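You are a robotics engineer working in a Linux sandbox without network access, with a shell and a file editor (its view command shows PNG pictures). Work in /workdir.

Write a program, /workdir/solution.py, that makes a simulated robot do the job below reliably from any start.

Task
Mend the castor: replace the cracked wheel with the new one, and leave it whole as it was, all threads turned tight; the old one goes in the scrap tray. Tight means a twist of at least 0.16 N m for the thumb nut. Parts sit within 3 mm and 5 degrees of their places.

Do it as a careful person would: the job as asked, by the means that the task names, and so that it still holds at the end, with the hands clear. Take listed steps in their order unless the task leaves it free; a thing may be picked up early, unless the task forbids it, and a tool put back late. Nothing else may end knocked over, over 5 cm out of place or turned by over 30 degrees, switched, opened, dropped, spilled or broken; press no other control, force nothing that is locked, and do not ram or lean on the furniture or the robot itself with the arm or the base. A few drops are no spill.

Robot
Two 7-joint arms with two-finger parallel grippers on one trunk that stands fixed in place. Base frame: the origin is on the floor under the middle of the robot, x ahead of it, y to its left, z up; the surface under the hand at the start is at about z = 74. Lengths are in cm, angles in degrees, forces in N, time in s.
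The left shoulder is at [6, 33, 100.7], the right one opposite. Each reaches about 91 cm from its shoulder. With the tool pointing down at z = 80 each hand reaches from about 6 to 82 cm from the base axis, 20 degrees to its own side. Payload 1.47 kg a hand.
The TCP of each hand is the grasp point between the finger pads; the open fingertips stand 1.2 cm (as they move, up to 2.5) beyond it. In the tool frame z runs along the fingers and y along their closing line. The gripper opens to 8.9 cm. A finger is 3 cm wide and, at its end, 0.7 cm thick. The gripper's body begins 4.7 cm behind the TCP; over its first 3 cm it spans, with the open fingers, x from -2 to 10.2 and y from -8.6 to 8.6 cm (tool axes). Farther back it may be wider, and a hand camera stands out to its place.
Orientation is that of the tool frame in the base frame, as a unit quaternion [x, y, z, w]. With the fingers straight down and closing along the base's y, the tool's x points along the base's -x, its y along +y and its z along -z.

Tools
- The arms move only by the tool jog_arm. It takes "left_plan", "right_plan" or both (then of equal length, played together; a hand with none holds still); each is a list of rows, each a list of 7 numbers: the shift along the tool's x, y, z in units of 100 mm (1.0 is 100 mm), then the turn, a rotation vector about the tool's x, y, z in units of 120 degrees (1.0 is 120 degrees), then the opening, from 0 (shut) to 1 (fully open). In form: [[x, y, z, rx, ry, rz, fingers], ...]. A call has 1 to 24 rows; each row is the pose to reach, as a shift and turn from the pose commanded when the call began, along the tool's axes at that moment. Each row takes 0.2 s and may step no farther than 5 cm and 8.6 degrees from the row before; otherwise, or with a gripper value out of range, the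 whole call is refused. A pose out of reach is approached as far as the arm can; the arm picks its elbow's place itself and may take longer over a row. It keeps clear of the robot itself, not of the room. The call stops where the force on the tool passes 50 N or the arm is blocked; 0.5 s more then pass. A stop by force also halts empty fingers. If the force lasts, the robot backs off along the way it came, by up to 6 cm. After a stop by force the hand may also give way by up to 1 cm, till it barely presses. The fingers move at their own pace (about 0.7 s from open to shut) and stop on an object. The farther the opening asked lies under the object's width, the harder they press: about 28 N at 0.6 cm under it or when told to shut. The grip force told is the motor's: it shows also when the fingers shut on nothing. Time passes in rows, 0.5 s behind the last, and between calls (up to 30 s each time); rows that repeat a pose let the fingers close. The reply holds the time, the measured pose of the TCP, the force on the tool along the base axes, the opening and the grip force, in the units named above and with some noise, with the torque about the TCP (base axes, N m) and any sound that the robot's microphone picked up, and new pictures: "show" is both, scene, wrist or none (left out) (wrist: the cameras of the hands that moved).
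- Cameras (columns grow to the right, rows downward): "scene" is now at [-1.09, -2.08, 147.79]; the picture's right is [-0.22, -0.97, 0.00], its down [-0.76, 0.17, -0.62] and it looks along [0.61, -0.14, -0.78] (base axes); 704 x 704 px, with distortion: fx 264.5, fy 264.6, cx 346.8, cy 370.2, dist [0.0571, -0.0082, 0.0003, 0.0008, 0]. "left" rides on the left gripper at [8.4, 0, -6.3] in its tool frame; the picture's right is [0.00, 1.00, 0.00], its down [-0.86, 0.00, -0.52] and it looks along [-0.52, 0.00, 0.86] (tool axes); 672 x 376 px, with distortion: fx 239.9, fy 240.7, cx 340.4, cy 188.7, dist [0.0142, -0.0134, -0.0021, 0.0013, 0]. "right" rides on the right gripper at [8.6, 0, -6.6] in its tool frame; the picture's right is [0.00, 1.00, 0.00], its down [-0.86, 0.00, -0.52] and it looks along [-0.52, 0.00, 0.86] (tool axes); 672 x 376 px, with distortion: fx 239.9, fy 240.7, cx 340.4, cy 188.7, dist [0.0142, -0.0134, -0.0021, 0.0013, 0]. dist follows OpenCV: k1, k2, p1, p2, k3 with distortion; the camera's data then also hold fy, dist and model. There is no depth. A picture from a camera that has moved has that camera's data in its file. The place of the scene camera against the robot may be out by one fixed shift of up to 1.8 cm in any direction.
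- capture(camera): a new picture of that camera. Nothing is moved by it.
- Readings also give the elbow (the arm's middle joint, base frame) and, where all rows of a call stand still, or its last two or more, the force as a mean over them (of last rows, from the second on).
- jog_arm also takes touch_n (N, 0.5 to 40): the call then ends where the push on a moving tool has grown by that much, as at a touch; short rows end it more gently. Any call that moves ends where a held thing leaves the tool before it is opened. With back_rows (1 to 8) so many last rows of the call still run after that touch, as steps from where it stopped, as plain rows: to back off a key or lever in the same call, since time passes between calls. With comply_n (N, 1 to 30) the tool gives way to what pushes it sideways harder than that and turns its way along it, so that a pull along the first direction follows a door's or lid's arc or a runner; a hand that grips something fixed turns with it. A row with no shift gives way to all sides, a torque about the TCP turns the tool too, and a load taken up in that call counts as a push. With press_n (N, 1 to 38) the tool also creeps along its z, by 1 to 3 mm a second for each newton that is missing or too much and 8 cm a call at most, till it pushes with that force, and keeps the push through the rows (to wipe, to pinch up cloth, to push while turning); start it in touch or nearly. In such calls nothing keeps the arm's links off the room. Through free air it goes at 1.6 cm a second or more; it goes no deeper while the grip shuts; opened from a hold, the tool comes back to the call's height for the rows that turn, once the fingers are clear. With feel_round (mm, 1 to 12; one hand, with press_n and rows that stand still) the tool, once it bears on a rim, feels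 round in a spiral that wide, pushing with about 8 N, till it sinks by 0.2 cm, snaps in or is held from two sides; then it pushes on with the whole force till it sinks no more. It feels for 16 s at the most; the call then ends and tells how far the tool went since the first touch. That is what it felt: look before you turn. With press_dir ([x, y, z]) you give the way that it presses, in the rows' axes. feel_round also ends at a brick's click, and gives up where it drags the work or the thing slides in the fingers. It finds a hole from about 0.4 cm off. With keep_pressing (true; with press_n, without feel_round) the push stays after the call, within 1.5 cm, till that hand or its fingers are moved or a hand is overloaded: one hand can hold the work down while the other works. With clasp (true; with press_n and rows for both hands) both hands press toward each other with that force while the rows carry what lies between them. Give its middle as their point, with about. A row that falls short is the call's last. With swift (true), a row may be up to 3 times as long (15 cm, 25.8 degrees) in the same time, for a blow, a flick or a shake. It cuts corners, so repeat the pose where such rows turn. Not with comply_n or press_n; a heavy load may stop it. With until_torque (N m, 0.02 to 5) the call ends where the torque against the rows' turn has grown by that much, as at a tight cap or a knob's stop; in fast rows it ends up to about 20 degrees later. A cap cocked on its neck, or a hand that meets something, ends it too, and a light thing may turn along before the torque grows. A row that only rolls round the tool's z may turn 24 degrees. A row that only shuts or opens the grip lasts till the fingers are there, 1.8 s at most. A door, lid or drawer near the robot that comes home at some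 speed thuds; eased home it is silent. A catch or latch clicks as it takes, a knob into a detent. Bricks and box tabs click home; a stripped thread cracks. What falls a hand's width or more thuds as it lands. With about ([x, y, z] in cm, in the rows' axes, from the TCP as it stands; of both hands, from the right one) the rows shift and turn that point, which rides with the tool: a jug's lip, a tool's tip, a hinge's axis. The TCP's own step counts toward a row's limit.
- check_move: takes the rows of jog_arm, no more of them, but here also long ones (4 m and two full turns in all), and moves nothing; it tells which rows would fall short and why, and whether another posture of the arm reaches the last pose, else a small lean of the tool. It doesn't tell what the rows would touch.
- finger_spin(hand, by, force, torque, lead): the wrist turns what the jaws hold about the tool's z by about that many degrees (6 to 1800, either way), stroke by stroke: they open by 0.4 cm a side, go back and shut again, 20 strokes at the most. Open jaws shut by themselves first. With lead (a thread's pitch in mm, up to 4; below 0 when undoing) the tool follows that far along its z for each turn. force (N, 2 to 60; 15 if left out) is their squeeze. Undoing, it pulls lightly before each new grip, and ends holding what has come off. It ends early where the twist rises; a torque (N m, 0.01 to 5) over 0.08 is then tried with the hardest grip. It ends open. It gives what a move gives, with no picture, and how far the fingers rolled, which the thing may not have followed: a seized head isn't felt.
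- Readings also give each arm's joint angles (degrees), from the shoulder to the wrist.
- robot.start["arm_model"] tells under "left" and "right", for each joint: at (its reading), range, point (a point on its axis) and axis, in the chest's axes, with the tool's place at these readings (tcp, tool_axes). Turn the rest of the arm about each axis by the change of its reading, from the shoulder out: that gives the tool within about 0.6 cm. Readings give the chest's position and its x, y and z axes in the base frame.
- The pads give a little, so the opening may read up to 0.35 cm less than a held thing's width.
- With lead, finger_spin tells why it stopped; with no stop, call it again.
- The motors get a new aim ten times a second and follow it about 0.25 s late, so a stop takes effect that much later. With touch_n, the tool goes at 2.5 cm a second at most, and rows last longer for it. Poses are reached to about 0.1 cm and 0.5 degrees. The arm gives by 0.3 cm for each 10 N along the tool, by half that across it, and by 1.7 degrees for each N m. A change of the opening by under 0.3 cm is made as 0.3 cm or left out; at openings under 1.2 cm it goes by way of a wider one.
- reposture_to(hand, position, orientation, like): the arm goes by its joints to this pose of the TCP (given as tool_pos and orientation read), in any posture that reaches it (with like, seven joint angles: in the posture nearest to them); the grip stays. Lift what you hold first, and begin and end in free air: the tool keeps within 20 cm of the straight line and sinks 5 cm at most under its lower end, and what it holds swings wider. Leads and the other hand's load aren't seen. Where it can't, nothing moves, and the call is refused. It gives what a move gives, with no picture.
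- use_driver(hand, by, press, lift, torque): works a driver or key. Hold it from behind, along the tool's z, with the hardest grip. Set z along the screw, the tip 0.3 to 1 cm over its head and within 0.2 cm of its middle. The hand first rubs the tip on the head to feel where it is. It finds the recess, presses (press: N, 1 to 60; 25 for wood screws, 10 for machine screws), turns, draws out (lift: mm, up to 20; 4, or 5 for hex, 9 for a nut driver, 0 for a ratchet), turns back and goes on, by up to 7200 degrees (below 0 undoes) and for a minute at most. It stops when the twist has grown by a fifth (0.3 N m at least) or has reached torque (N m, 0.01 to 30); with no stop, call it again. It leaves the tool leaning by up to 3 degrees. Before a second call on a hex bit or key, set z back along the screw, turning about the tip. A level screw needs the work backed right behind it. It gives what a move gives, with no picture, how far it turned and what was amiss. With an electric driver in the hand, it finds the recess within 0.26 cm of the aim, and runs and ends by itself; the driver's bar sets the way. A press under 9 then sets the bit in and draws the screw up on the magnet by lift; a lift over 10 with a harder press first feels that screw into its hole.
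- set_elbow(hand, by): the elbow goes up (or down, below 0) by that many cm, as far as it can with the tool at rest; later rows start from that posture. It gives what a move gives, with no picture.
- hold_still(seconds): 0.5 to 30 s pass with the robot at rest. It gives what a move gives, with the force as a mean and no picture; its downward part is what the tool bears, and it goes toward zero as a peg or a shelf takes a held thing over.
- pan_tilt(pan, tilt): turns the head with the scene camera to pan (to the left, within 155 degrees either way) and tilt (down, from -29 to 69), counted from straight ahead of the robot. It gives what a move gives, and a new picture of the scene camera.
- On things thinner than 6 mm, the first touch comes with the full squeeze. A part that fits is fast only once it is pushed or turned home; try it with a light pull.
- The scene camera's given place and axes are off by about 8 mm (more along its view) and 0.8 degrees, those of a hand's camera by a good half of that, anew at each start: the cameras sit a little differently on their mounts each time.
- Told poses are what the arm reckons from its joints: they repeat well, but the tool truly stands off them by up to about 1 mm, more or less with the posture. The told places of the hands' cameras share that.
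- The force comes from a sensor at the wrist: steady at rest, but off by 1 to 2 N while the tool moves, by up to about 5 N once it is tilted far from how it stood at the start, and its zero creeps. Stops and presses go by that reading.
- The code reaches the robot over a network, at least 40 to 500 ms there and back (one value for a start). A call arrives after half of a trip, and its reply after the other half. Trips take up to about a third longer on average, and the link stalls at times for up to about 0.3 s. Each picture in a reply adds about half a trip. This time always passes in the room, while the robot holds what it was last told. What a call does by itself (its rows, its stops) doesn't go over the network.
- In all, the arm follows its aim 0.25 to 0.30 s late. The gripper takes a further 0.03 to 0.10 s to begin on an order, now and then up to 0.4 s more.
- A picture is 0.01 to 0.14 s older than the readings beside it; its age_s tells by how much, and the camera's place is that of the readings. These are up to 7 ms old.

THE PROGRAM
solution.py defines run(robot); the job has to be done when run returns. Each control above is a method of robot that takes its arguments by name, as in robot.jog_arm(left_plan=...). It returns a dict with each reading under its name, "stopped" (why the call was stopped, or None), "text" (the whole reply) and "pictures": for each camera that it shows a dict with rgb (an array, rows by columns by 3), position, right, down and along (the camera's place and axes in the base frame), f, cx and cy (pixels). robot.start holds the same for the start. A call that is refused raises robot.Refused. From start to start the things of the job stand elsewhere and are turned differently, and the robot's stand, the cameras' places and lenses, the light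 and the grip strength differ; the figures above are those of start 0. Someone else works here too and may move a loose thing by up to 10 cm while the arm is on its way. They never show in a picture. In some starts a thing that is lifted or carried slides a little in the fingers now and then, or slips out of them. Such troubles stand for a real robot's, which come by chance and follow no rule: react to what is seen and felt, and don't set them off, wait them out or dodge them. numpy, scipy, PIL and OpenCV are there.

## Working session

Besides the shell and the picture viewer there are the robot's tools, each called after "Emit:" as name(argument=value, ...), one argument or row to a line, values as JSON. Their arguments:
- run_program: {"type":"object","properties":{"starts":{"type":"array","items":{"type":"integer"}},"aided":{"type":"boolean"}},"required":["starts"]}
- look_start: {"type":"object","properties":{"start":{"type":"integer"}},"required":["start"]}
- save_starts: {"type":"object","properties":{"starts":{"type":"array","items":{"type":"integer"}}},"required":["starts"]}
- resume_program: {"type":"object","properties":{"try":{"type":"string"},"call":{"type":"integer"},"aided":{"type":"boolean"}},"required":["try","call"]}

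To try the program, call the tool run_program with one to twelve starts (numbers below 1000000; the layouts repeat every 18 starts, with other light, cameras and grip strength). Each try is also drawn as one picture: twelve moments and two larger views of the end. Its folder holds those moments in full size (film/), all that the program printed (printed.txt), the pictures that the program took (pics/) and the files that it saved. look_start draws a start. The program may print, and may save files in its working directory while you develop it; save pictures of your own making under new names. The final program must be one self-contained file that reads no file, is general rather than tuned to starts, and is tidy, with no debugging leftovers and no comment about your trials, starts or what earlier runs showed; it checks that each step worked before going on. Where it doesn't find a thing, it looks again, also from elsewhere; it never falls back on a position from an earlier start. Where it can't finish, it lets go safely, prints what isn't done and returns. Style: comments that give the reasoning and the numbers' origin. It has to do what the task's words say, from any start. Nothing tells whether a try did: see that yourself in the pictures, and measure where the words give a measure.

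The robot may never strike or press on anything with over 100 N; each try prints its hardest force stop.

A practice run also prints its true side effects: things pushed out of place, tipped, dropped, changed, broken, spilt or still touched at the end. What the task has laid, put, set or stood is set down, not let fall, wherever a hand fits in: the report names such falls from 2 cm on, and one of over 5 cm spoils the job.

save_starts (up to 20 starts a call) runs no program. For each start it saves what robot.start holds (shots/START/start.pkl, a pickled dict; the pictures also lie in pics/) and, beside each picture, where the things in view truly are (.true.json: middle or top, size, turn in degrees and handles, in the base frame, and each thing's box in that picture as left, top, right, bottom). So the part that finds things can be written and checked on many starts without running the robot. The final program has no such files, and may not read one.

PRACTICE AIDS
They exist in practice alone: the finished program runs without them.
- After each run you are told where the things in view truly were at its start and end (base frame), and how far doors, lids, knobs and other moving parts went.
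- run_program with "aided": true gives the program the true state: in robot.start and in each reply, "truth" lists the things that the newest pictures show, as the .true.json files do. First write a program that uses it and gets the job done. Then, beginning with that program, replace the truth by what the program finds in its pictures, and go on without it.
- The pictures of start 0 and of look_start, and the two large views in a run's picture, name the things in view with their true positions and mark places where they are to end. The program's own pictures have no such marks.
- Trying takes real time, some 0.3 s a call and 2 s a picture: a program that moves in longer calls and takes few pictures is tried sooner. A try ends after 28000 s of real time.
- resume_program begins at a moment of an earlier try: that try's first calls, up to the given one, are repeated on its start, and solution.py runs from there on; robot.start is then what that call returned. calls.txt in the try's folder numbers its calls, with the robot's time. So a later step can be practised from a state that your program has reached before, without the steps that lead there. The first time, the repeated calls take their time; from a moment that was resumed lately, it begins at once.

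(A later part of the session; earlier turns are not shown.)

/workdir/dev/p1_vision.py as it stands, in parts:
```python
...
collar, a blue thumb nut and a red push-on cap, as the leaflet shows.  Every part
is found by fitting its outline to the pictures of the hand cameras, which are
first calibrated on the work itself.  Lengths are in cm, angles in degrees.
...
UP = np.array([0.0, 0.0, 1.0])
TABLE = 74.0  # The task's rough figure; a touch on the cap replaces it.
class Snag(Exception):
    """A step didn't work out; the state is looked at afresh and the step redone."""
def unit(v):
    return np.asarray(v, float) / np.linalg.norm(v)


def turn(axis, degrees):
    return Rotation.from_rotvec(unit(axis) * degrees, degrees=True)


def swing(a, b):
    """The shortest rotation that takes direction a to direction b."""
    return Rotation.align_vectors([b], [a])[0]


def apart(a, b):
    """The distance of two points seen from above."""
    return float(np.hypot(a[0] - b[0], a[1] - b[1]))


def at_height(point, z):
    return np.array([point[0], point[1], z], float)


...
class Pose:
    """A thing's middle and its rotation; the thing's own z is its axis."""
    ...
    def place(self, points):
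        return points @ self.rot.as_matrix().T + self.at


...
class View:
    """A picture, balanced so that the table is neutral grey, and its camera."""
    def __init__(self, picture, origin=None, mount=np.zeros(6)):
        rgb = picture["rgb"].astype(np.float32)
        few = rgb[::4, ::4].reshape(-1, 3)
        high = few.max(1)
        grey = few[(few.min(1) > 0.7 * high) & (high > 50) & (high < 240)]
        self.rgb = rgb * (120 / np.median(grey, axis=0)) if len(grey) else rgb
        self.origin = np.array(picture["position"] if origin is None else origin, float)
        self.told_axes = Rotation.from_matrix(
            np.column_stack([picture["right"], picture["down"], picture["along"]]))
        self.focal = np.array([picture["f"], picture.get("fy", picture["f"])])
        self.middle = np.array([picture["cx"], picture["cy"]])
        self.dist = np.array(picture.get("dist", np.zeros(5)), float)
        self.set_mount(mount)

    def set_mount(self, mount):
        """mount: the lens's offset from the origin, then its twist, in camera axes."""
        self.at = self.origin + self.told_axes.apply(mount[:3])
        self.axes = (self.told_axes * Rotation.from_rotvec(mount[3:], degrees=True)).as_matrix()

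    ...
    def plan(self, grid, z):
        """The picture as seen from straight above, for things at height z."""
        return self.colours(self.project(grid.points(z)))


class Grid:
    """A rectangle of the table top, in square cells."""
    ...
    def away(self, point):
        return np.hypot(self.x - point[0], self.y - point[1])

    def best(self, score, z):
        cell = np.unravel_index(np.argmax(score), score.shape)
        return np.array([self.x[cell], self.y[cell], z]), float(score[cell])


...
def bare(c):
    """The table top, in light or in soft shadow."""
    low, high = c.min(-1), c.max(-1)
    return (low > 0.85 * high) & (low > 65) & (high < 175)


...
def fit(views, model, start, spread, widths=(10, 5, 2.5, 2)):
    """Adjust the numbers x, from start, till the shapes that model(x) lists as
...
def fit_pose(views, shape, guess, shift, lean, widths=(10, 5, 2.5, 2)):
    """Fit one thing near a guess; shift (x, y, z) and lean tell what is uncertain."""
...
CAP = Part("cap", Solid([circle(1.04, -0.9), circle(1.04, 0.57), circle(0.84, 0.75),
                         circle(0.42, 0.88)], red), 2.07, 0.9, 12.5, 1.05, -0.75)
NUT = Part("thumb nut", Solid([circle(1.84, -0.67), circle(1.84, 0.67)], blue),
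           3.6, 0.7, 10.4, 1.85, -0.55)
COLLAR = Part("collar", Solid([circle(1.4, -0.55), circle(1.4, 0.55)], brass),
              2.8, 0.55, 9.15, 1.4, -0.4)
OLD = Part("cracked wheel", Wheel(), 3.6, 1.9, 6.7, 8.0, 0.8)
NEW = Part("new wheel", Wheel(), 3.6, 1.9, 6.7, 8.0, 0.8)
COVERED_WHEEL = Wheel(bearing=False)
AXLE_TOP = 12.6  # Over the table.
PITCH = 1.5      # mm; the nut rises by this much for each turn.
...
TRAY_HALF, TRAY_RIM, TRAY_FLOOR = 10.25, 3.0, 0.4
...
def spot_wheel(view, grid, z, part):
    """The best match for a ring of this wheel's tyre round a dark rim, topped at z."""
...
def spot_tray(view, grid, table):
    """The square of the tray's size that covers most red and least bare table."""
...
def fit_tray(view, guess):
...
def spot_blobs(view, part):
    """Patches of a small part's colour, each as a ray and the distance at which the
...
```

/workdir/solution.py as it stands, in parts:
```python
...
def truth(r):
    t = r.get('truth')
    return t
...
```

```bash
cd /workdir; cat > dev/p2_hand.py <<'E'


# -------------------------------------------------------------------------- hands

FULL_OPEN = 8.88
DOWN = Rotation.from_quat([0, 1, 0, 0])
ROLL = 40.0  # The usual turn of the hand against its arm: 35 degrees clear of the wrist's stop.


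def tip_length(opening):
    """How far the fingertips stand beyond the TCP, as felt on the table."""
    return float(np.interp(opening, [2.1, 3.6, 5.0, 7.0, 8.9], [2.52, 2.45, 2.3, 1.88, 1.2]))


class Hand:
    """One arm with its gripper and camera, moved to poses in the base frame."""

    def __init__(self, robot, name):
        start = robot.start
        self.robot, self.name = robot, name
        self.side = 1 if name == "left" else -1
        self.shoulder = np.add(start["chest position"], start["arm_model"][name]["point"][0])
        self.part = None  # What it holds,
        self.hold = None  # and how: that part's pose in tool axes.
        self.read(start)
        self.aim, self.opening = self.pose, self.width
        view = View(start["pictures"][name])
        self.mount = np.append(view.told_axes.inv().apply(view.at - self.pose.at), np.zeros(3))
        self.calibrated = False

    def read(self, reply):
        self.pose = Pose(np.array(reply[self.name + "_tool_pos"], float),
                         Rotation.from_quat(reply[self.name + "_orientation"]))
        self.force = np.array(reply[self.name + "_contact_force"], float)
        self.width = reply[self.name + "_gripper_width"]
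        self.text = reply["text"]

    def look(self):
        reply = self.robot.capture(camera=self.name)
        self.read(reply)
        # The camera is placed from the TCP, as its told place has an offset of its own.
        return View(reply["pictures"][self.name], self.pose.at, self.mount)

    def bearing(self, point):
        return np.degrees(np.arctan2(point[1] - self.shoulder[1], point[0] - self.shoulder[0]))

    def facing(self, point, roll=ROLL, lean=0.0):
        """Fingers down at this point, turned by roll against the arm; with lean they
        point outward, away from the camera's side."""
        return turn(UP, self.bearing(point) + self.side * roll) * turn([0, -1, 0], lean) * DOWN

    def roll(self, pose):
        across = pose.rot.apply([0, 1, 0])
        return self.side * (np.degrees(np.arctan2(-across[0], across[1])) - self.bearing(pose.at)) % 360

    def reaches(self, pose):
        """From arm_model: the wrist's middle is 24.7 behind the TCP and 7.6 nearer
        the shoulder.  The arm counts as stretched when it is 64.3 from the shoulder."""
        arm = pose.at - 24.7 * pose.axis - self.shoulder
        outward = unit(arm - (arm @ pose.axis) * pose.axis)
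        return np.linalg.norm(arm - 7.6 * outward) < 64.0

    def jog(self, poses, **how):
        """Run through these poses.  Tells whether the call was stopped."""
        first, back = self.aim, self.aim.rot.inv()
        rows = [[*back.apply(pose.at - first.at) / 10, *(back * pose.rot).as_rotvec(degrees=True) / 120,
                 min(1.0, self.opening / FULL_OPEN)] for pose in poses]
        reply = self.robot.jog_arm(**{self.name + "_plan": np.array(rows).tolist()}, **how)
        self.read(reply)
        # Rows count from the commanded pose, which no reading tells, so it is tracked here.
        last = poses[-1]
        if "on the row's line" in self.text and apart(first.at, last.at) < 0.3:
            self.aim = Pose(at_height(last.at, self.pose.at[2]), last.rot)
        elif reply["stopped"] or "press_n" in how or "out of reach" in self.text:
            self.aim = self.pose
        elif np.linalg.norm(self.force) < 3:
            # Unloaded, the tool hunts by 0.5 mm round its aim: trust each reading a little.
            self.aim = between(last, self.pose, 0.3)
        else:
            self.aim = last
        if self.part and self.width < self.part.width - 0.6:
            raise Snag(f"the {self.part.name} has left the fingers")
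        return bool(reply["stopped"])

    def move(self, point, rot=None, speed=20.0, rest=1, **how):
        """Go straight to a pose at speed cm/s.  Tells whether the move was stopped."""
        first, goal = self.aim, Pose(np.array(point, float), self.aim.rot if rot is None else rot)
        angle = np.degrees((first.rot.inv() * goal.rot).magnitude())
        count = int(np.ceil(max(np.linalg.norm(goal.at - first.at) / (0.2 * speed), angle / 8, 1)))
        poses = [between(first, goal, k / count) for k in range(1, count + 1)] + [goal] * rest
        for piece in np.array_split(poses, -(-len(poses) // 20)):
            if self.jog(piece, **how):
                return True
        return False

    def go(self, point, rot=None, **how):
        """A move through free air, which has to arrive."""
        if self.move(point, rot, **how) or np.linalg.norm(self.pose.at - point) > 0.6:
            raise Snag(f"the {self.name} hand didn't get to {np.round(point)}")

    def touch(self, z, newtons=3.0, speed=1.0):
        """Go straight up or down to z, ending at a touch; tells whether there was one.
        A stop comes 0.25 s late, which at 1 cm/s adds 8 N."""
        return self.move(at_height(self.aim.at, z), speed=speed, touch_n=newtons)

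    def press(self, newtons, **how):
        """Push straight down with this force for about a second."""
        down = self.aim.rot.inv().apply(-UP).tolist()
        self.jog([self.aim] * 5, press_n=newtons, press_dir=down, **how)

    def open(self, opening):
        self.part, self.opening = None, opening
        self.jog([self.aim] * 2)

    def grip(self, part):
        """Shut the fingers on a part; its width tells whether it is there."""
        self.opening = 0.0
        self.jog([self.aim] * 3)
        if abs(self.width - part.width) > 0.35:
            raise Snag(f"the fingers shut to {self.width} cm, not on the {part.name}")
        self.part = part

    def spin(self, degrees, **how):
        self.part = None
        self.read(self.robot.finger_spin(hand=self.name, by=degrees, force=20,
                                         lead=PITCH * np.sign(degrees), **how))
        self.aim, self.opening = self.pose, self.width

    def carried(self):
        """Where the held part is now."""
        return Pose(self.pose.place(self.hold.at), self.pose.rot * self.hold.rot)

    def note_hold(self, pose):
        back = self.pose.rot.inv()
        self.hold = Pose(back.apply(pose.at - self.pose.at), back * pose.rot)


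def between(a, b, share):
    return Pose(a.at + share * (b.at - a.at),
                a.rot * Rotation.from_rotvec(share * (a.rot.inv() * b.rot).as_rotvec()))
E
cat > dev/p3_job.py <<'E'


# ------------------------------------------------------------------------ the job

BUILD_ORDER = (NEW, COLLAR, NUT, CAP)
TIGHT = 0.25  # N m; half as much again as asked, for the wrist sensor's noise.


class Job:
    def __init__(self, robot):
        self.robot = robot
        self.hands = [Hand(robot, "left"), Hand(robot, "right")]
        self.table = TABLE
        self.scene_shift = np.zeros(3)
        self.axle = self.worker = self.tray = None
        self.stack = [OLD, COLLAR, NUT, CAP]  # What is on the axle, from the bottom up.
        self.loose = {}                       # Where the other parts were last seen.
        self.scrapped = False

    # ---- getting about

    @property
    def travel_height(self):
        """Here a held wheel clears the bare axle by 1 cm."""
        return self.table + 18.8

    def seat(self, part):
        return Pose(at_height(self.axle, self.table + part.seat))

    def travel(self, hand, point, rot):
        """Go to a pose above the work, passing over everything on the table."""
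        if not hand.part:
            for other in self.hands:
                if other is not hand:
                    self.park(other)
        high = max(self.travel_height, point[2])
        if apart(hand.aim.at, point) > 3:
            if hand.aim.at[2] < self.travel_height - 0.3:
                hand.go(at_height(hand.aim.at, self.travel_height), rest=0)
            if hand.roll(hand.aim) > 130:  # Unwind first, lest the wrist go the wrong way round.
                hand.go(hand.aim.at, hand.facing(hand.aim.at, 90), rest=0)
            hand.go(at_height(point, high), rot, rest=0)
        hand.go(point, rot)

    def park(self, hand):
        """Out to its own side, clear of the work and of the head's view."""
        point = np.array([32.0, 48.0 * hand.side, self.table + 32])
        if np.linalg.norm(hand.aim.at - point) > 1:
            if hand.aim.at[2] < self.travel_height - 0.3:
                hand.go(at_height(hand.aim.at, self.travel_height), rest=0)
            if hand.roll(hand.aim) > 130 and hand.calibrated:
                hand.go(hand.aim.at, hand.facing(hand.aim.at, 90), rest=0)
            hand.go(point, hand.facing(point), rest=0)

    def raise_elbows(self):
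        """With the elbow right over the arm's line, no joint nears its stop later."""
        for hand in self.hands:
            self.park(hand)
            try:
                hand.read(self.robot.reposture_to(
                    hand=hand.name, position=hand.aim.at.tolist(),
                    orientation=hand.aim.rot.as_quat().tolist(), like=[-30, -30, 0, 130, 0, 80, -140]))
                hand.aim = hand.pose
            except self.robot.Refused:
                pass  # The present posture will do.

    # ---- finding things

    def overview(self):
        picture = self.robot.capture(camera="scene")["pictures"]["scene"]
        return View(picture, np.add(picture["position"], self.scene_shift))

    def survey(self):
        """Find the castor, the new wheel and the tray roughly with the head camera."""
        grid = Grid((20, -70), (95, 70), 0.4)
        for pan, tilt in ((0, 50), (20, 45), (-20, 45), (0, 35)):
            view = View(self.robot.pan_tilt(pan=pan, tilt=tilt)["pictures"]["scene"])
            castor, contrast = spot_wheel(view, grid, self.table + OLD.seat + OLD.half, OLD)
            if contrast > 0.25:
                break
        else:
            raise Snag("the castor isn't to be seen")
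        self.axle = castor
        self.worker = min(self.hands, key=lambda hand: apart(hand.shoulder, castor) + hand.side)

    def calibrate(self, hand, views, things, z_spread):
        """Find the camera's true mount, and the place of a stack of things listed as
        (shape, pose), from views taken at several rolls: the mount's error turns
        with the hand, the things don't."""
        def model(x):
            for view in views:
                view.set_mount(x[:6])
            return [(shape, Pose(pose.at + x[6:])) for shape, pose in things]

        x, share = fit(views, model, [*hand.mount, 0, 0, 0], [0.6, 0.6, 1, 0.6, 0.6, 0.6, 1, 1, z_spread],
                       (20, 10, 5, 2.5, 2))
        if share < 0.6:
            raise Snag(f"the {hand.name} camera's views don't agree")
        hand.mount, hand.calibrated = x[:6], True
        return x[6:]

    def circle_round(self, hand, point, z, rolls):
        views = []
        for roll in rolls:
            hand.go(at_height(point, z), hand.facing(point, roll), rest=2)
            views.append(hand.look())
        hand.go(at_height(point, z), hand.facing(point), rest=0)
        return views

    def measure_castor(self):
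        """Place the axle to a fraction of a millimetre, and the table with it."""
        hand, rough = self.worker, self.axle
        hand.opening = FULL_OPEN
        self.travel(hand, at_height(rough - 3 * unit(rough - hand.shoulder), self.travel_height),
                    hand.facing(rough))
        views = [hand.look()]
        self.axle, contrast = spot_wheel(views[0], Grid(rough - 15, rough + 15, 0.25),
                                         self.table + OLD.seat + OLD.half, OLD)
        if contrast < 0.25:
            raise Snag("the castor isn't where the head saw it")
        # From the height of the cap's grip, so that the fit holds best for a held part.
        views += self.circle_round(hand, self.axle, self.table + CAP.seat + 2, (ROLL, 100, 160))

        def things():
            return [(COVERED_WHEEL, self.seat(OLD)), (NUT.shape, self.seat(NUT)), (CAP.shape, self.seat(CAP))]

        self.axle = self.axle + self.calibrate(hand, views, things(), 0.3)
        self.table = self.feel_cap() - CAP.seat - CAP.half
        self.axle = self.axle + self.calibrate(hand, views, things(), 0.002)
        self.scene_shift = at_height(self.axle - rough, 0)

    def feel_cap(self):
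        """The height of the cap's top, felt with the shut fingers."""
        hand, level = self.worker, self.table + CAP.seat + CAP.half + tip_length(0)
        hand.go(at_height(self.axle, level + 1.5), hand.facing(self.axle))
        hand.open(0.0)
        if not hand.touch(level - 1.0, speed=0.6):
            raise Snag("the fingers didn't meet the cap")
        top = hand.pose.at[2] - 2.48
        hand.go(at_height(self.axle, level + 1.5))
        return top

    def free_spot(self, part, wish, hands):
        """The bare place nearest to a wish that has room for a part and the fingers."""
        grid = Grid(self.axle - [45, 45, 0], self.axle + [5, 45, 0], 0.5)
        free = bare(self.overview().plan(grid, self.table))
        free &= grid.away(self.axle) > 13  # The hand's body needs room beside the castor.
        for other, pose in self.loose.items():
            if other is not part:
                free &= grid.away(pose.at) > other.radius
        room = cv2.distanceTransform(np.pad(free, 1).astype(np.uint8), cv2.DIST_L2, 5)[1:-1, 1:-1] * grid.cell
        cost = grid.away(wish) + 10 * np.maximum(0, part.radius + 4.5 - room)
        for hand in hands:
            cost += 10 * np.maximum(0, grid.away(hand.shoulder) - 62)
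        return grid.best(-cost, self.table)[0]

    def search(self, part):
        """Roughly find a part that isn't where it was, with the arms out of the way."""
        for hand in self.hands:
            self.park(hand)
        view = self.overview()
        if part.half > 1:
            at, contrast = spot_wheel(view, Grid((15, -70), (self.axle[0] + 15, 70), 0.4),
                                      self.table + 2 * part.half, part)
            if contrast > 0.25:
                return Pose(at)
        else:
            for ray, distance in spot_blobs(view, part):
                true = (self.table + part.half - view.at[2]) / min(ray[2], -0.1)
                at = view.at + ray * true
                if 0.6 < distance / true < 2 and 15 < at[0] < self.axle[0] + 15 and abs(at[1]) < 65:
                    return Pose(at)
        raise Snag(f"the {part.name} isn't to be seen")

    def sight(self, view, part, near):
        """A part lying flat on the table in this view, or None."""
        z = self.table + part.half
        if part.half > 1:
            at, contrast = spot_wheel(view, Grid(near - 22, near + 22, 0.25), z + part.half, part)
            guesses = [at] if contrast > 0.25 else []
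        else:
            guesses = []
            for ray, distance in spot_blobs(view, part):
                true = (z - view.at[2]) / min(ray[2], -0.1)
                if 0.7 < distance / true < 1.4:
                    guesses.append(view.at + ray * true)
        for at in sorted(guesses, key=lambda at: apart(at, near)):
            pose, share = fit_pose([view], part.shape, Pose(at), (1, 1, 0.002), 0.01)
            if share > 0.55 and apart(at, near) < 20:
                return pose
        return None

    def locate(self, hand, part):
        """Bring the open hand over a loose part and find it exactly."""
        hand.opening = FULL_OPEN
        pose = self.loose[part]
        for _ in range(4):
            above = at_height(pose.at, self.table + 12.5)
            self.travel(hand, above, hand.facing(above))
            view = hand.look()
            found = self.sight(view, part, pose.at)
            if found is None:
                del self.loose[part]
                raise Snag(f"the {part.name} isn't where it was")
            moved, pose = apart(found.at, pose.at), found
            self.loose[part] = pose
            if moved < 3:
                break
        if not hand.calibrated:
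            views = [view] + self.circle_round(hand, pose.at, pose.at[2] + 6, (ROLL, 130))
            pose = Pose(pose.at + self.calibrate(hand, views, [(part.shape, pose)], 0.002))
        self.loose[part] = pose
        return pose

    # ---- handling parts

    def grip_pose(self, hand, part, pose):
        return Pose(pose.at + UP * (part.tips + tip_length(part.width)), hand.facing(pose.at))

    def reach_for(self, hand, part, pose):
        """Lower the half-open fingers round a part."""
        goal = self.grip_pose(hand, part, pose)
        hand.opening = part.width + 1.8
        hand.go(goal.at + UP * (part.half - part.tips + 1.0), goal.rot, rest=2)
        if hand.touch(goal.at[2], speed=1.5) and hand.pose.at[2] > goal.at[2] + 0.35:
            raise Snag(f"the fingers met something on the way to the {part.name}")

    def check_hold(self, hand):
        """See how the part sits in the fingers: it may have slid or swung on the pads."""
        view = hand.look()
        part, tool, before = hand.part, hand.pose, hand.carried()

        def pose(x):
            return Pose(before.at + tool.rot.apply(x[:3]), turn(tool.rot.apply([0, 1, 0]), x[3]) * before.rot)

        x, share = fit([view], lambda x: [(part.shape, pose(x))], np.zeros(4), [0.5, 0.1, 0.5, 3],
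                       (16, 8, 4, 2))
        if share > 0.5:
            hand.note_hold(pose(x))
        return share > 0.5

    def pick(self, hand, part):
        pose = self.locate(hand, part)
        self.reach_for(hand, part, pose)
        hand.grip(part)
        hand.note_hold(pose)
        del self.loose[part]
        hand.go(hand.aim.at + 1.5 * UP, speed=5)

    def carry_pose(self, hand, point):
        """The tool's pose that has the held part upright with its middle at point."""
        rot = hand.facing(point)
        rot = swing(rot.apply(hand.hold.axis), UP) * rot
        return Pose(point - rot.apply(hand.hold.at), rot)

    def put_down(self, hand, spot):
        """Set the held part down on a surface whose height is spot's."""
        part = hand.part
        rest = spot + UP * part.half
        goal = self.carry_pose(hand, rest + 4 * UP)
        self.travel(hand, goal.at, goal.rot)
        self.lower(hand, rest)

    def lower(self, hand, rest):
        part = hand.part
        self.check_hold(hand)
        goal = self.carry_pose(hand, rest)
        hand.go(at_height(goal.at, hand.aim.at[2]), goal.rot)
        if not hand.touch(goal.at[2] + 0.8, 4, speed=2.5):
            hand.touch(goal.at[2] - 1.0, 3)
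        self.loose[part] = Pose(rest)
        self.let_go(hand)

    def let_go(self, hand):
        hand.open(hand.part.width + 1.8)
        hand.go(hand.aim.at + 4 * UP, speed=10, rest=0)

    # ---- stripping the axle

    def unscrew(self, hand):
        """The nut comes free after about six turns."""
        for degrees in (1800, 720, 720):
            hand.spin(-degrees)
            if "come off" in hand.text:
                return
        raise Snag("the nut doesn't come off")

    def draw_off(self, hand, part):
        """Slide the held part up and off the axle, easing any jam."""
        clear = hand.aim.at[2] + self.table + AXLE_TOP + 1.0 + part.half - hand.carried().at[2]
        for _ in range(5):
            # The cap lets go at about 10 N.
            if not hand.touch(clear, 20 if part is CAP else 10, speed=1 if part is CAP else 2.5):
                return
            hand.move(hand.aim.at - 0.1 * UP + at_height(hand.force, 0) * 0.02)
        raise Snag(f"the {part.name} jams on the axle")

    def take_off(self, part):
        hand, pose = self.worker, self.seat(part)
        hand.opening = part.width + 1.8
        self.travel(hand, at_height(self.axle, self.travel_height), hand.facing(self.axle))
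        self.reach_for(hand, part, pose)
        hand.note_hold(pose)
        if part is NUT:
            self.unscrew(hand)
        hand.grip(part)
        self.draw_off(hand, part)
        self.stack.remove(part)

    def set_aside(self, part):
        hand = self.worker
        spot = self.free_spot(part, self.axle + [-18, 8 * hand.side, 0], [hand])
        self.take_off(part)
        self.put_down(hand, spot)

    def hand_over_spot(self, part):
        return self.free_spot(part, at_height([self.axle[0] - 22, 0], 0), self.hands)

    def find_tray(self):
        view = self.overview()
        guess, cover = spot_tray(view, Grid((15, -75), (self.axle[0] + 30, 75), 0.4), self.table)
        if cover < 0.6:
            raise Snag("the tray isn't to be seen")
        self.tray = fit_tray(view, guess)[0]

    def can_set(self, hand, point):
        return hand.reaches(Pose(at_height(point, self.table + 12), hand.facing(point))) and apart(hand.shoulder, point) < 70

    def scrap(self):
        """The cracked wheel goes to the tray, by way of the other hand if that is far."""
        for hand in self.hands:
            self.park(hand)
        self.find_tray()
        if OLD in self.stack:
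            hand = self.worker
            if apart(hand.shoulder, self.tray.at) > 66 and hand is not self.nearer(self.tray.at):
                spot = self.hand_over_spot(OLD)
                self.take_off(OLD)
                self.put_down(hand, spot)
                return
            self.take_off(OLD)
        else:
            hand = self.nearer(self.tray.at)
            self.pick(hand, OLD)
        goal = self.carry_pose(hand, at_height(self.tray.at, self.table + TRAY_RIM + 2 + OLD.half))
        near = goal.at - 6 * unit(at_height(goal.at - hand.shoulder, 0))
        self.travel(hand, at_height(near, self.travel_height), goal.rot)
        hand.go(goal.at, goal.rot)
        view = hand.look()
        guess, cover = spot_tray(view, Grid(goal.at - 25, goal.at + 25, 0.4), self.table)
        self.tray, share = fit_tray(view, guess)
        self.lower(hand, at_height(self.tray.at, self.table + TRAY_FLOOR + OLD.half))
        self.scrapped = True

    def nearer(self, point):
        return min(self.hands, key=lambda hand: apart(hand.shoulder, point))

    # ---- building up

    def thread_on(self, hand, part):
        """Slide the held part down the axle till it bears on what is below."""
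        top = at_height(self.axle, self.table + AXLE_TOP + part.half)  # Resting on the axle's end.
        goal = self.carry_pose(hand, top + 1.0 * UP)
        self.travel(hand, goal.at, goal.rot)
        # The nut stops where its thread begins.
        end = self.seat(part).at[2] + (0.9 if part is NUT else 0)
        for _ in range(4):
            if not self.check_hold(hand):
                raise Snag(f"the {part.name} isn't seen in the fingers")
            goal = self.carry_pose(hand, top + 0.4 * UP)
            hand.go(at_height(goal.at, hand.aim.at[2]), goal.rot, rest=2)
            if hand.touch(goal.at[2] - 0.95, speed=0.6):
                self.check_hold(hand)
                if apart(hand.carried().at, self.axle) < 0.25:
                    hand.press(8, feel_round=2.5)
            if hand.carried().at[2] < top[2] - 0.4:
                break
            hand.go(at_height(hand.aim.at, goal.at[2] + 0.4))
        else:
            raise Snag(f"the {part.name} doesn't find the axle")
        for _ in range(4):
            left = hand.carried().at[2] - end
            if left > 0.8:
                hand.touch(hand.aim.at[2] - left + 0.6, 5, speed=2)
            hand.press(8)
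            if hand.carried().at[2] < end + 0.3:
                return
        raise Snag(f"the {part.name} sticks on the axle")

    def screw_down(self, hand):
        hand.open(NUT.width + 1.8)
        self.reach_for(hand, NUT, Pose(self.seat(NUT).at + 0.9 * UP))
        for degrees in (1800, 900, 720):
            hand.spin(degrees, torque=TIGHT)
            if "torque asked for" in hand.text:
                return
        raise Snag("the nut doesn't get tight")

    def snap_on(self, hand):
        """Push the cap home, and try it with a light pull."""
        for newtons in (20, 30):
            hand.press(newtons)
            if hand.touch(hand.aim.at[2] + 0.5, 2.5, speed=0.25):
                hand.press(newtons)
                return
        raise Snag("the cap doesn't hold")

    def is_seated(self, view, part):
        seat = self.seat(part)
        pose, share = fit_pose([view], part.shape, seat, (0.002, 0.002, 0.5), 0.01)
        return share > 0.5 and abs(pose.at[2] - seat.at[2]) < 0.25

    def put_on(self, part):
        hand = self.worker
        if part not in self.loose:
            self.loose[part] = self.search(part)
        at = self.loose[part].at
        if apart(hand.shoulder, at) > 66 and hand is not self.nearer(at):
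            spot = self.hand_over_spot(part)
            self.pick(self.nearer(at), part)
            self.put_down(self.nearer(at), spot)
            return
        self.pick(hand, part)
        self.thread_on(hand, part)
        if part is NUT:
            self.screw_down(hand)
        elif part is CAP:
            self.snap_on(hand)
        hand.open(part.width + 1.8)
        hand.go(at_height(hand.aim.at, self.table + 16.5), speed=10, rest=0)
        hand.opening = FULL_OPEN
        hand.go(hand.aim.at, hand.facing(self.axle, 110 if hand.roll(hand.aim) > 130 else ROLL))
        if not self.is_seated(hand.look(), part):
            raise Snag(f"the {part.name} isn't seated")
        self.stack.append(part)

    def step(self):
        """Do the next thing that is due.  Tells whether all is done."""
        if OLD in self.stack and self.stack[-1] is not OLD:
            self.set_aside(self.stack[-1])
        elif not self.scrapped:
            self.scrap()
        elif len(self.stack) < len(BUILD_ORDER):
            self.put_on(BUILD_ORDER[len(self.stack)])
        else:
            return True
        return False

    def run(self):
        self.raise_elbows()
        self.survey()
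        self.measure_castor()
        while not self.step():
            pass
        for hand in self.hands:
            self.park(hand)


def run(robot):
    try:
        Job(robot).run()
    except Snag as snag:
        print("Not done:", snag)
E
cat > dev/harness.py <<'E'


# ======== practice logger (not part of the final program) ========
import pickle as _pk, time as _time, traceback as _tb
_LOG = []
_NAMES = {'cap': 'axle cap', 'thumb nut': 'thumb nut', 'collar': 'brass collar', 'cracked wheel': 'cracked wheel', 'new wheel': 'new wheel'}
class _Spy:
    def __init__(s, robot):
        s._r = robot; s.start = robot.start; s.Refused = robot.Refused; s.n = 0; s.truth = {}; s.t = 0; s.note(robot.start)
    def note(s, r):
        s.t = r.get('time', s.t)
        for t in r.get('truth') or []:
            if 'centre' in t: s.truth[t['name']] = t
    def __getattr__(s, name):
        f = getattr(s._r, name)
        def call(**kw):
            r = f(**kw); s.n += 1; s.note(r)
            h = 'left' if 'left_plan' in kw else 'right' if 'right_plan' in kw else kw.get('hand', kw.get('camera'))
            extra = [l for l in r['text'].split('\n') if not l.startswith(('time', 'left_', 'right_', 'chest', 'head', 'left joints', 'right joints'))]
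            opts = {k: (round(v, 2) if isinstance(v, float) else v) for k, v in kw.items() if not k.endswith('_plan') and k not in ('hand', 'camera', 'press_dir', 'position', 'orientation', 'like')}
            if h in ('left', 'right'):
                _LOG.append(f"  {s.n} {s.t} {name} {h[0]} {opts or ''} p{r[h+'_tool_pos']} F{r[h+'_contact_force']} w{r[h+'_gripper_width']} g{r[h+'_grasp_force']} J{[round(j) for j in r[h+'_joint angles']]} {[e[:170] for e in extra] or ''}")
            else: _LOG.append(f"  {s.n} {s.t} {name} {h} {extra or ''}")
            if name in ('capture', 'pan_tilt'):
                _LOG.append('      T ' + '; '.join(f"{t['name'][:9]} {t['centre']} {t.get('tilt')}" for t in r.get('truth') or [] if 'centre' in t and t['name'] in _NAMES.values()))
                s.reads = getattr(s, 'reads', {}); s.reads[s.n] = ({k: v for k, v in r.items() if k not in ('pictures', 'text')}, h)
            return r
        return call
def _fmt(v):
    if isinstance(v, Pose): return f"Pose({np.round(v.at, 2).tolist()},tilt {v.tilt:.1f})"
    if isinstance(v, np.ndarray): return str(np.round(v, 2).tolist()) if v.size < 10 else 'arr'
    if isinstance(v, (Part, Hand)): return v.name
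    if isinstance(v, (float, np.floating)): return f"{v:.2f}"
    if isinstance(v, (tuple, list)): return '(' + ', '.join(_fmt(x) for x in v[:4]) + ')'
    if isinstance(v, (bool, np.bool_, int, str, type(None))): return str(v)
    return '_'
def _wrap(owner, name, spy):
    f = getattr(owner, name) if isinstance(owner, type) else owner[name]
    def g(*a, **k):
        args = ', '.join(_fmt(x) for x in a if _fmt(x) != '_')
        if isinstance(owner, type): _LOG.append(f"> {name}({args})")
        try: r = f(*a, **k)
        except Snag as e:
            if not getattr(e, 'told', 0): e.told = 1; _LOG.append(f"!! {spy.n} t={spy.t} SNAG in {name}: {e}")
            raise
        if r is not None: _LOG.append(f"< {name} = {_fmt(r)}")
        if name == 'check_hold' and a[1].part:
            h = a[1]; c = h.carried(); t = spy.truth.get(_NAMES[h.part.name])
            _LOG.append(f"HOLD {spy.n} {h.part.name} ok={r} in hand {np.round(h.hold.at, 2).tolist()} est {_fmt(c)}" + (f" err {np.round(c.at - t['centre'], 2).tolist()} true tilt {t['tilt']}" if t else ''))
        if name == 'calibrate': _LOG.append(f"CAL {a[1].name} {np.round(a[1].mount, 2).tolist()} table {a[0].table:.2f} axle {np.round(a[0].axle + r, 2).tolist()}")
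        return r
    if isinstance(owner, type): setattr(owner, name, g)
    else: owner[name] = g
_run = run
def run(robot):
    spy = _Spy(robot); t0 = _time.process_time()
    for n, f in list(vars(Job).items()):
        if type(f).__name__ == 'function' and n not in _QUIET and not n.startswith('_'): _wrap(Job, n, spy)
    for n in ('fit', 'spot_wheel', 'spot_tray'): _wrap(globals(), n, spy)
    try: _run(spy)
    except Exception: _LOG.append(_tb.format_exc()); print(_tb.format_exc()[-900:])
    open('log.txt', 'w').write('\n'.join(_LOG) + '\n'); _pk.dump(getattr(spy, 'reads', {}), open('reads.pkl', 'wb'))
    print('snags:', [l[3:110] for l in _LOG if l.startswith('!!')], 'cpu', round(_time.process_time() - t0))
_QUIET = {'seat', 'travel', 'park', 'carry_pose', 'grip_pose', 'nearer', 'overview', 'run', 'step', 'can_set', 'circle_round', 'unwind', 'rise', 'hindrance', 'obstacles', 'in_reach', 'lying_at', 'on_table'}
E
cat > dev/build.sh <<'E'
cd /workdir
cat dev/p1_vision.py dev/p2_hand.py dev/p3_job.py > dev/final.py
if [ "$1" = final ]; then cp dev/final.py solution.py; else cat dev/final.py dev/harness.py $2 > solution.py; fi
python3 -m py_compile solution.py && echo built $(wc -l < dev/final.py)
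E
sh dev/build.sh
```

```text
built 964
```

Emit:
run_program(
  starts=[1,3],
  aided=true,
)

```text
start 1: the program crashed; ended at 11 s after 5 calls; force stops 0; side effects: none; picture: runs/010_start1/film.png
truly, at the start (base frame, cm): new wheel middle [67.7, 34.4, 75.9], turned -79.0 degrees; brass collar middle [66.0, 10.0, 83.1], turned -90.0 degrees; thumb nut middle [66.0, 10.0, 84.4], turned -90.0 degrees; axle cap middle [66.0, 10.0, 86.5], turned -90.0 degrees; cracked wheel middle [66.0, 10.0, 80.7], turned -90.0 degrees; scrap tray top [65.9, -26.3, 74.4], turned -100.0 degrees
truly, at the end (base frame, cm): new wheel middle [67.7, 34.4, 75.9], turned -79.0 degrees; brass collar middle [66.0, 10.0, 83.1], turned -90.0 degrees; thumb nut middle [66.0, 10.0, 84.4], turned -90.0 degrees; axle cap middle [66.0, 10.0, 86.5], turned -90.0 degrees; cracked wheel middle [66.0, 10.0, 80.7], turned -90.0 degrees; scrap tray top [65.9, -26.3, 74.4], turned -100.0 degrees
Traceback (most recent call last):
  File "solution.py", line 1024, in run
    try: _run(spy)
         ~~~~^^^^^
  File "solution.py", line 962, in run
    Job(robot).run()
    ~~~~~~~~~~~~~~^^
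  File "solution.py", line 952, in run
    self.survey()
    ~~~~~~~~~~~^^
  File "solution.py", line 1006, in g
    try: r = f(*a, **k)
             ~^^^^^^^^^
  File "solution.py", line 578, in survey
    view = View(self.robot.pan_tilt(pan=pan, tilt=tilt)["pictures"]["scene"])
                ~~~~~~~~~~~~~~~~~~~^^^^^^^^^^^^^^^^^^^^
  File "solution.py", line 990, in call
    s.reads = getattr(s, 'reads', {}); s.reads[s.n] = ({k: v for k, v in r.items() if k not in ('pictures', 'text')}, h)
                                       ~~~~~~~^^^^^
TypeError: 'function' object does not support item assignment

Traceback (most recent call last):
  File "solution.py", line 1026, in run
    open('log.txt', 'w').write('\n'.join(_LOG) + '\n'); _pk.dump(getattr(spy, 'reads', {}), open('reads.pkl', 'wb'))
                                                        ~~~~~~~~^^^^^^^^^^^^^^^^^^^^^^^^^^^^^^^^^^^^^^^^^^^^^^^^^^^^
AttributeError: Can't get local object '_Spy.__getattr__.<locals>.call'

start 3: the program crashed; ended at 11 s after 5 calls; force stops 0; side effects: none; picture: runs/010_start3/film.png
truly, at the start (base frame, cm): new wheel middle [60.1, 16.4, 75.9], turned -167.0 degrees; brass collar middle [61.0, -5.0, 83.1], turned -90.0 degrees; thumb nut middle [61.0, -5.0, 84.4], turned -90.0 degrees; axle cap middle [61.0, -5.0, 86.5], turned -90.0 degrees; cracked wheel middle [61.0, -5.0, 80.7], turned -90.0 degrees; scrap tray top [47.9, -34.2, 74.4], turned -115.0 degrees; scrap tray middle [47.9, -34.2, 75.5], turned -115.0 degrees
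truly, at the end (base frame, cm): new wheel middle [60.1, 16.4, 75.9], turned -167.0 degrees; brass collar middle [61.0, -5.0, 83.1], turned -90.0 degrees; thumb nut middle [61.0, -5.0, 84.4], turned -90.0 degrees; axle cap middle [61.0, -5.0, 86.5], turned -90.0 degrees; cracked wheel middle [61.0, -5.0, 80.7], turned -90.0 degrees; scrap tray top [47.9, -34.2, 74.4], turned -115.0 degrees; scrap tray middle [47.9, -34.2, 75.5], turned -115.0 degrees
Traceback (most recent call last):
  File "solution.py", line 1024, in run
    try: _run(spy)
         ~~~~^^^^^
  File "solution.py", line 962, in run
    Job(robot).run()
    ~~~~~~~~~~~~~~^^
  File "solution.py", line 952, in run
    self.survey()
    ~~~~~~~~~~~^^
  File "solution.py", line 1006, in g
    try: r = f(*a, **k)
             ~^^^^^^^^^
  File "solution.py", line 578, in survey
    view = View(self.robot.pan_tilt(pan=pan, tilt=tilt)["pictures"]["scene"])
                ~~~~~~~~~~~~~~~~~~~^^^^^^^^^^^^^^^^^^^^
  File "solution.py", line 990, in call
    s.reads = getattr(s, 'reads', {}); s.reads[s.n] = ({k: v for k, v in r.items() if k not in ('pictures', 'text')}, h)
                                       ~~~~~~~^^^^^
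TypeError: 'function' object does not support item assignment

Traceback (most recent call last):
  File "solution.py", line 1026, in run
    open('log.txt', 'w').write('\n'.join(_LOG) + '\n'); _pk.dump(getattr(spy, 'reads', {}), open('reads.pkl', 'wb'))
                                                        ~~~~~~~~^^^^^^^^^^^^^^^^^^^^^^^^^^^^^^^^^^^^^^^^^^^^^^^^^^^^
AttributeError: Can't get local object '_Spy.__getattr__.<locals>.call'
```

```bash
cd /workdir; cat dev/build.sh; cat dev/harness.py; wc -l dev/p*.py
```

```text
cd /workdir
cat dev/p1_vision.py dev/p2_hand.py dev/p3_job.py > dev/final.py
if [ "$1" = final ]; then cp dev/final.py solution.py; else cat dev/final.py dev/harness.py $2 > solution.py; fi
python3 -m py_compile solution.py && echo built $(wc -l < dev/final.py)


# ======== practice logger (not part of the final program) ========
import pickle as _pk, time as _time, traceback as _tb
_LOG = []
_NAMES = {'cap': 'axle cap', 'thumb nut': 'thumb nut', 'collar': 'brass collar', 'cracked wheel': 'cracked wheel', 'new wheel': 'new wheel'}
class _Spy:
    def __init__(s, robot):
        s._r = robot; s.start = robot.start; s.Refused = robot.Refused; s.n = 0; s.truth = {}; s.t = 0; s.note(robot.start)
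    def note(s, r):
        s.t = r.get('time', s.t)
        for t in r.get('truth') or []:
            if 'centre' in t: s.truth[t['name']] = t
    def __getattr__(s, name):
        f = getattr(s._r, name)
        def call(**kw):
            r = f(**kw); s.n += 1; s.note(r)
            h = 'left' if 'left_plan' in kw else 'right' if 'right_plan' in kw else kw.get('hand', kw.get('camera'))
            extra = [l for l in r['text'].split('\n') if not l.startswith(('time', 'left_', 'right_', 'chest', 'head', 'left joints', 'right joints'))]
            opts = {k: (round(v, 2) if isinstance(v, float) else v) for k, v in kw.items() if not k.endswith('_plan') and k not in ('hand', 'camera', 'press_dir', 'position', 'orientation', 'like')}
            if h in ('left', 'right'):
                _LOG.append(f"  {s.n} {s.t} {name} {h[0]} {opts or ''} p{r[h+'_tool_pos']} F{r[h+'_contact_force']} w{r[h+'_gripper_width']} g{r[h+'_grasp_force']} J{[round(j) for j in r[h+'_joint angles']]} {[e[:170] for e in extra] or ''}")
            else: _LOG.append(f"  {s.n} {s.t} {name} {h} {extra or ''}")
            if name in ('capture', 'pan_tilt'):
                _LOG.append('      T ' + '; '.join(f"{t['name'][:9]} {t['centre']} {t.get('tilt')}" for t in r.get('truth') or [] if 'centre' in t and t['name'] in _NAMES.values()))
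                s.reads = getattr(s, 'reads', {}); s.reads[s.n] = ({k: v for k, v in r.items() if k not in ('pictures', 'text')}, h)
            return r
        return call
def _fmt(v):
    if isinstance(v, Pose): return f"Pose({np.round(v.at, 2).tolist()},tilt {v.tilt:.1f})"
    if isinstance(v, np.ndarray): return str(np.round(v, 2).tolist()) if v.size < 10 else 'arr'
    if isinstance(v, (Part, Hand)): return v.name
    if isinstance(v, (float, np.floating)): return f"{v:.2f}"
    if isinstance(v, (tuple, list)): return '(' + ', '.join(_fmt(x) for x in v[:4]) + ')'
    if isinstance(v, (bool, np.bool_, int, str, type(None))): return str(v)
    return '_'
def _wrap(owner, name, spy):
    f = getattr(owner, name) if isinstance(owner, type) else owner[name]
    def g(*a, **k):
        args = ', '.join(_fmt(x) for x in a if _fmt(x) != '_')
        if isinstance(owner, type): _LOG.append(f"> {name}({args})")
        try: r = f(*a, **k)
        except Snag as e:
            if not getattr(e, 'told', 0): e.told = 1; _LOG.append(f"!! {spy.n} t={spy.t} SNAG in {name}: {e}")
            raise
        if r is not None: _LOG.append(f"< {name} = {_fmt(r)}")
        if name == 'check_hold' and a[1].part:
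            h = a[1]; c = h.carried(); t = spy.truth.get(_NAMES[h.part.name])
            _LOG.append(f"HOLD {spy.n} {h.part.name} ok={r} in hand {np.round(h.hold.at, 2).tolist()} est {_fmt(c)}" + (f" err {np.round(c.at - t['centre'], 2).tolist()} true tilt {t['tilt']}" if t else ''))
        if name == 'calibrate': _LOG.append(f"CAL {a[1].name} {np.round(a[1].mount, 2).tolist()} table {a[0].table:.2f} axle {np.round(a[0].axle + r, 2).tolist()}")
        return r
    if isinstance(owner, type): setattr(owner, name, g)
    else: owner[name] = g
_run = run
def run(robot):
    spy = _Spy(robot); t0 = _time.process_time()
    for n, f in list(vars(Job).items()):
        if type(f).__name__ == 'function' and n not in _QUIET and not n.startswith('_'): _wrap(Job, n, spy)
    for n in ('fit', 'spot_wheel', 'spot_tray'): _wrap(globals(), n, spy)
    try: _run(spy)
    except Exception: _LOG.append(_tb.format_exc()); print(_tb.format_exc()[-900:])
    open('log.txt', 'w').write('\n'.join(_LOG) + '\n'); _pk.dump(getattr(spy, 'reads', {}), open('reads.pkl', 'wb'))
    print('snags:', [l[3:110] for l in _LOG if l.startswith('!!')], 'cpu', round(_time.process_time() - t0))
_QUIET = {'seat', 'travel', 'park', 'carry_pose', 'grip_pose', 'nearer', 'overview', 'run', 'step', 'can_set', 'circle_round', 'unwind', 'rise', 'hindrance', 'obstacles', 'in_reach', 'lying_at', 'on_table'}
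  361 dev/p1_vision.py
  140 dev/p2_hand.py
  463 dev/p3_job.py
  964 total
```

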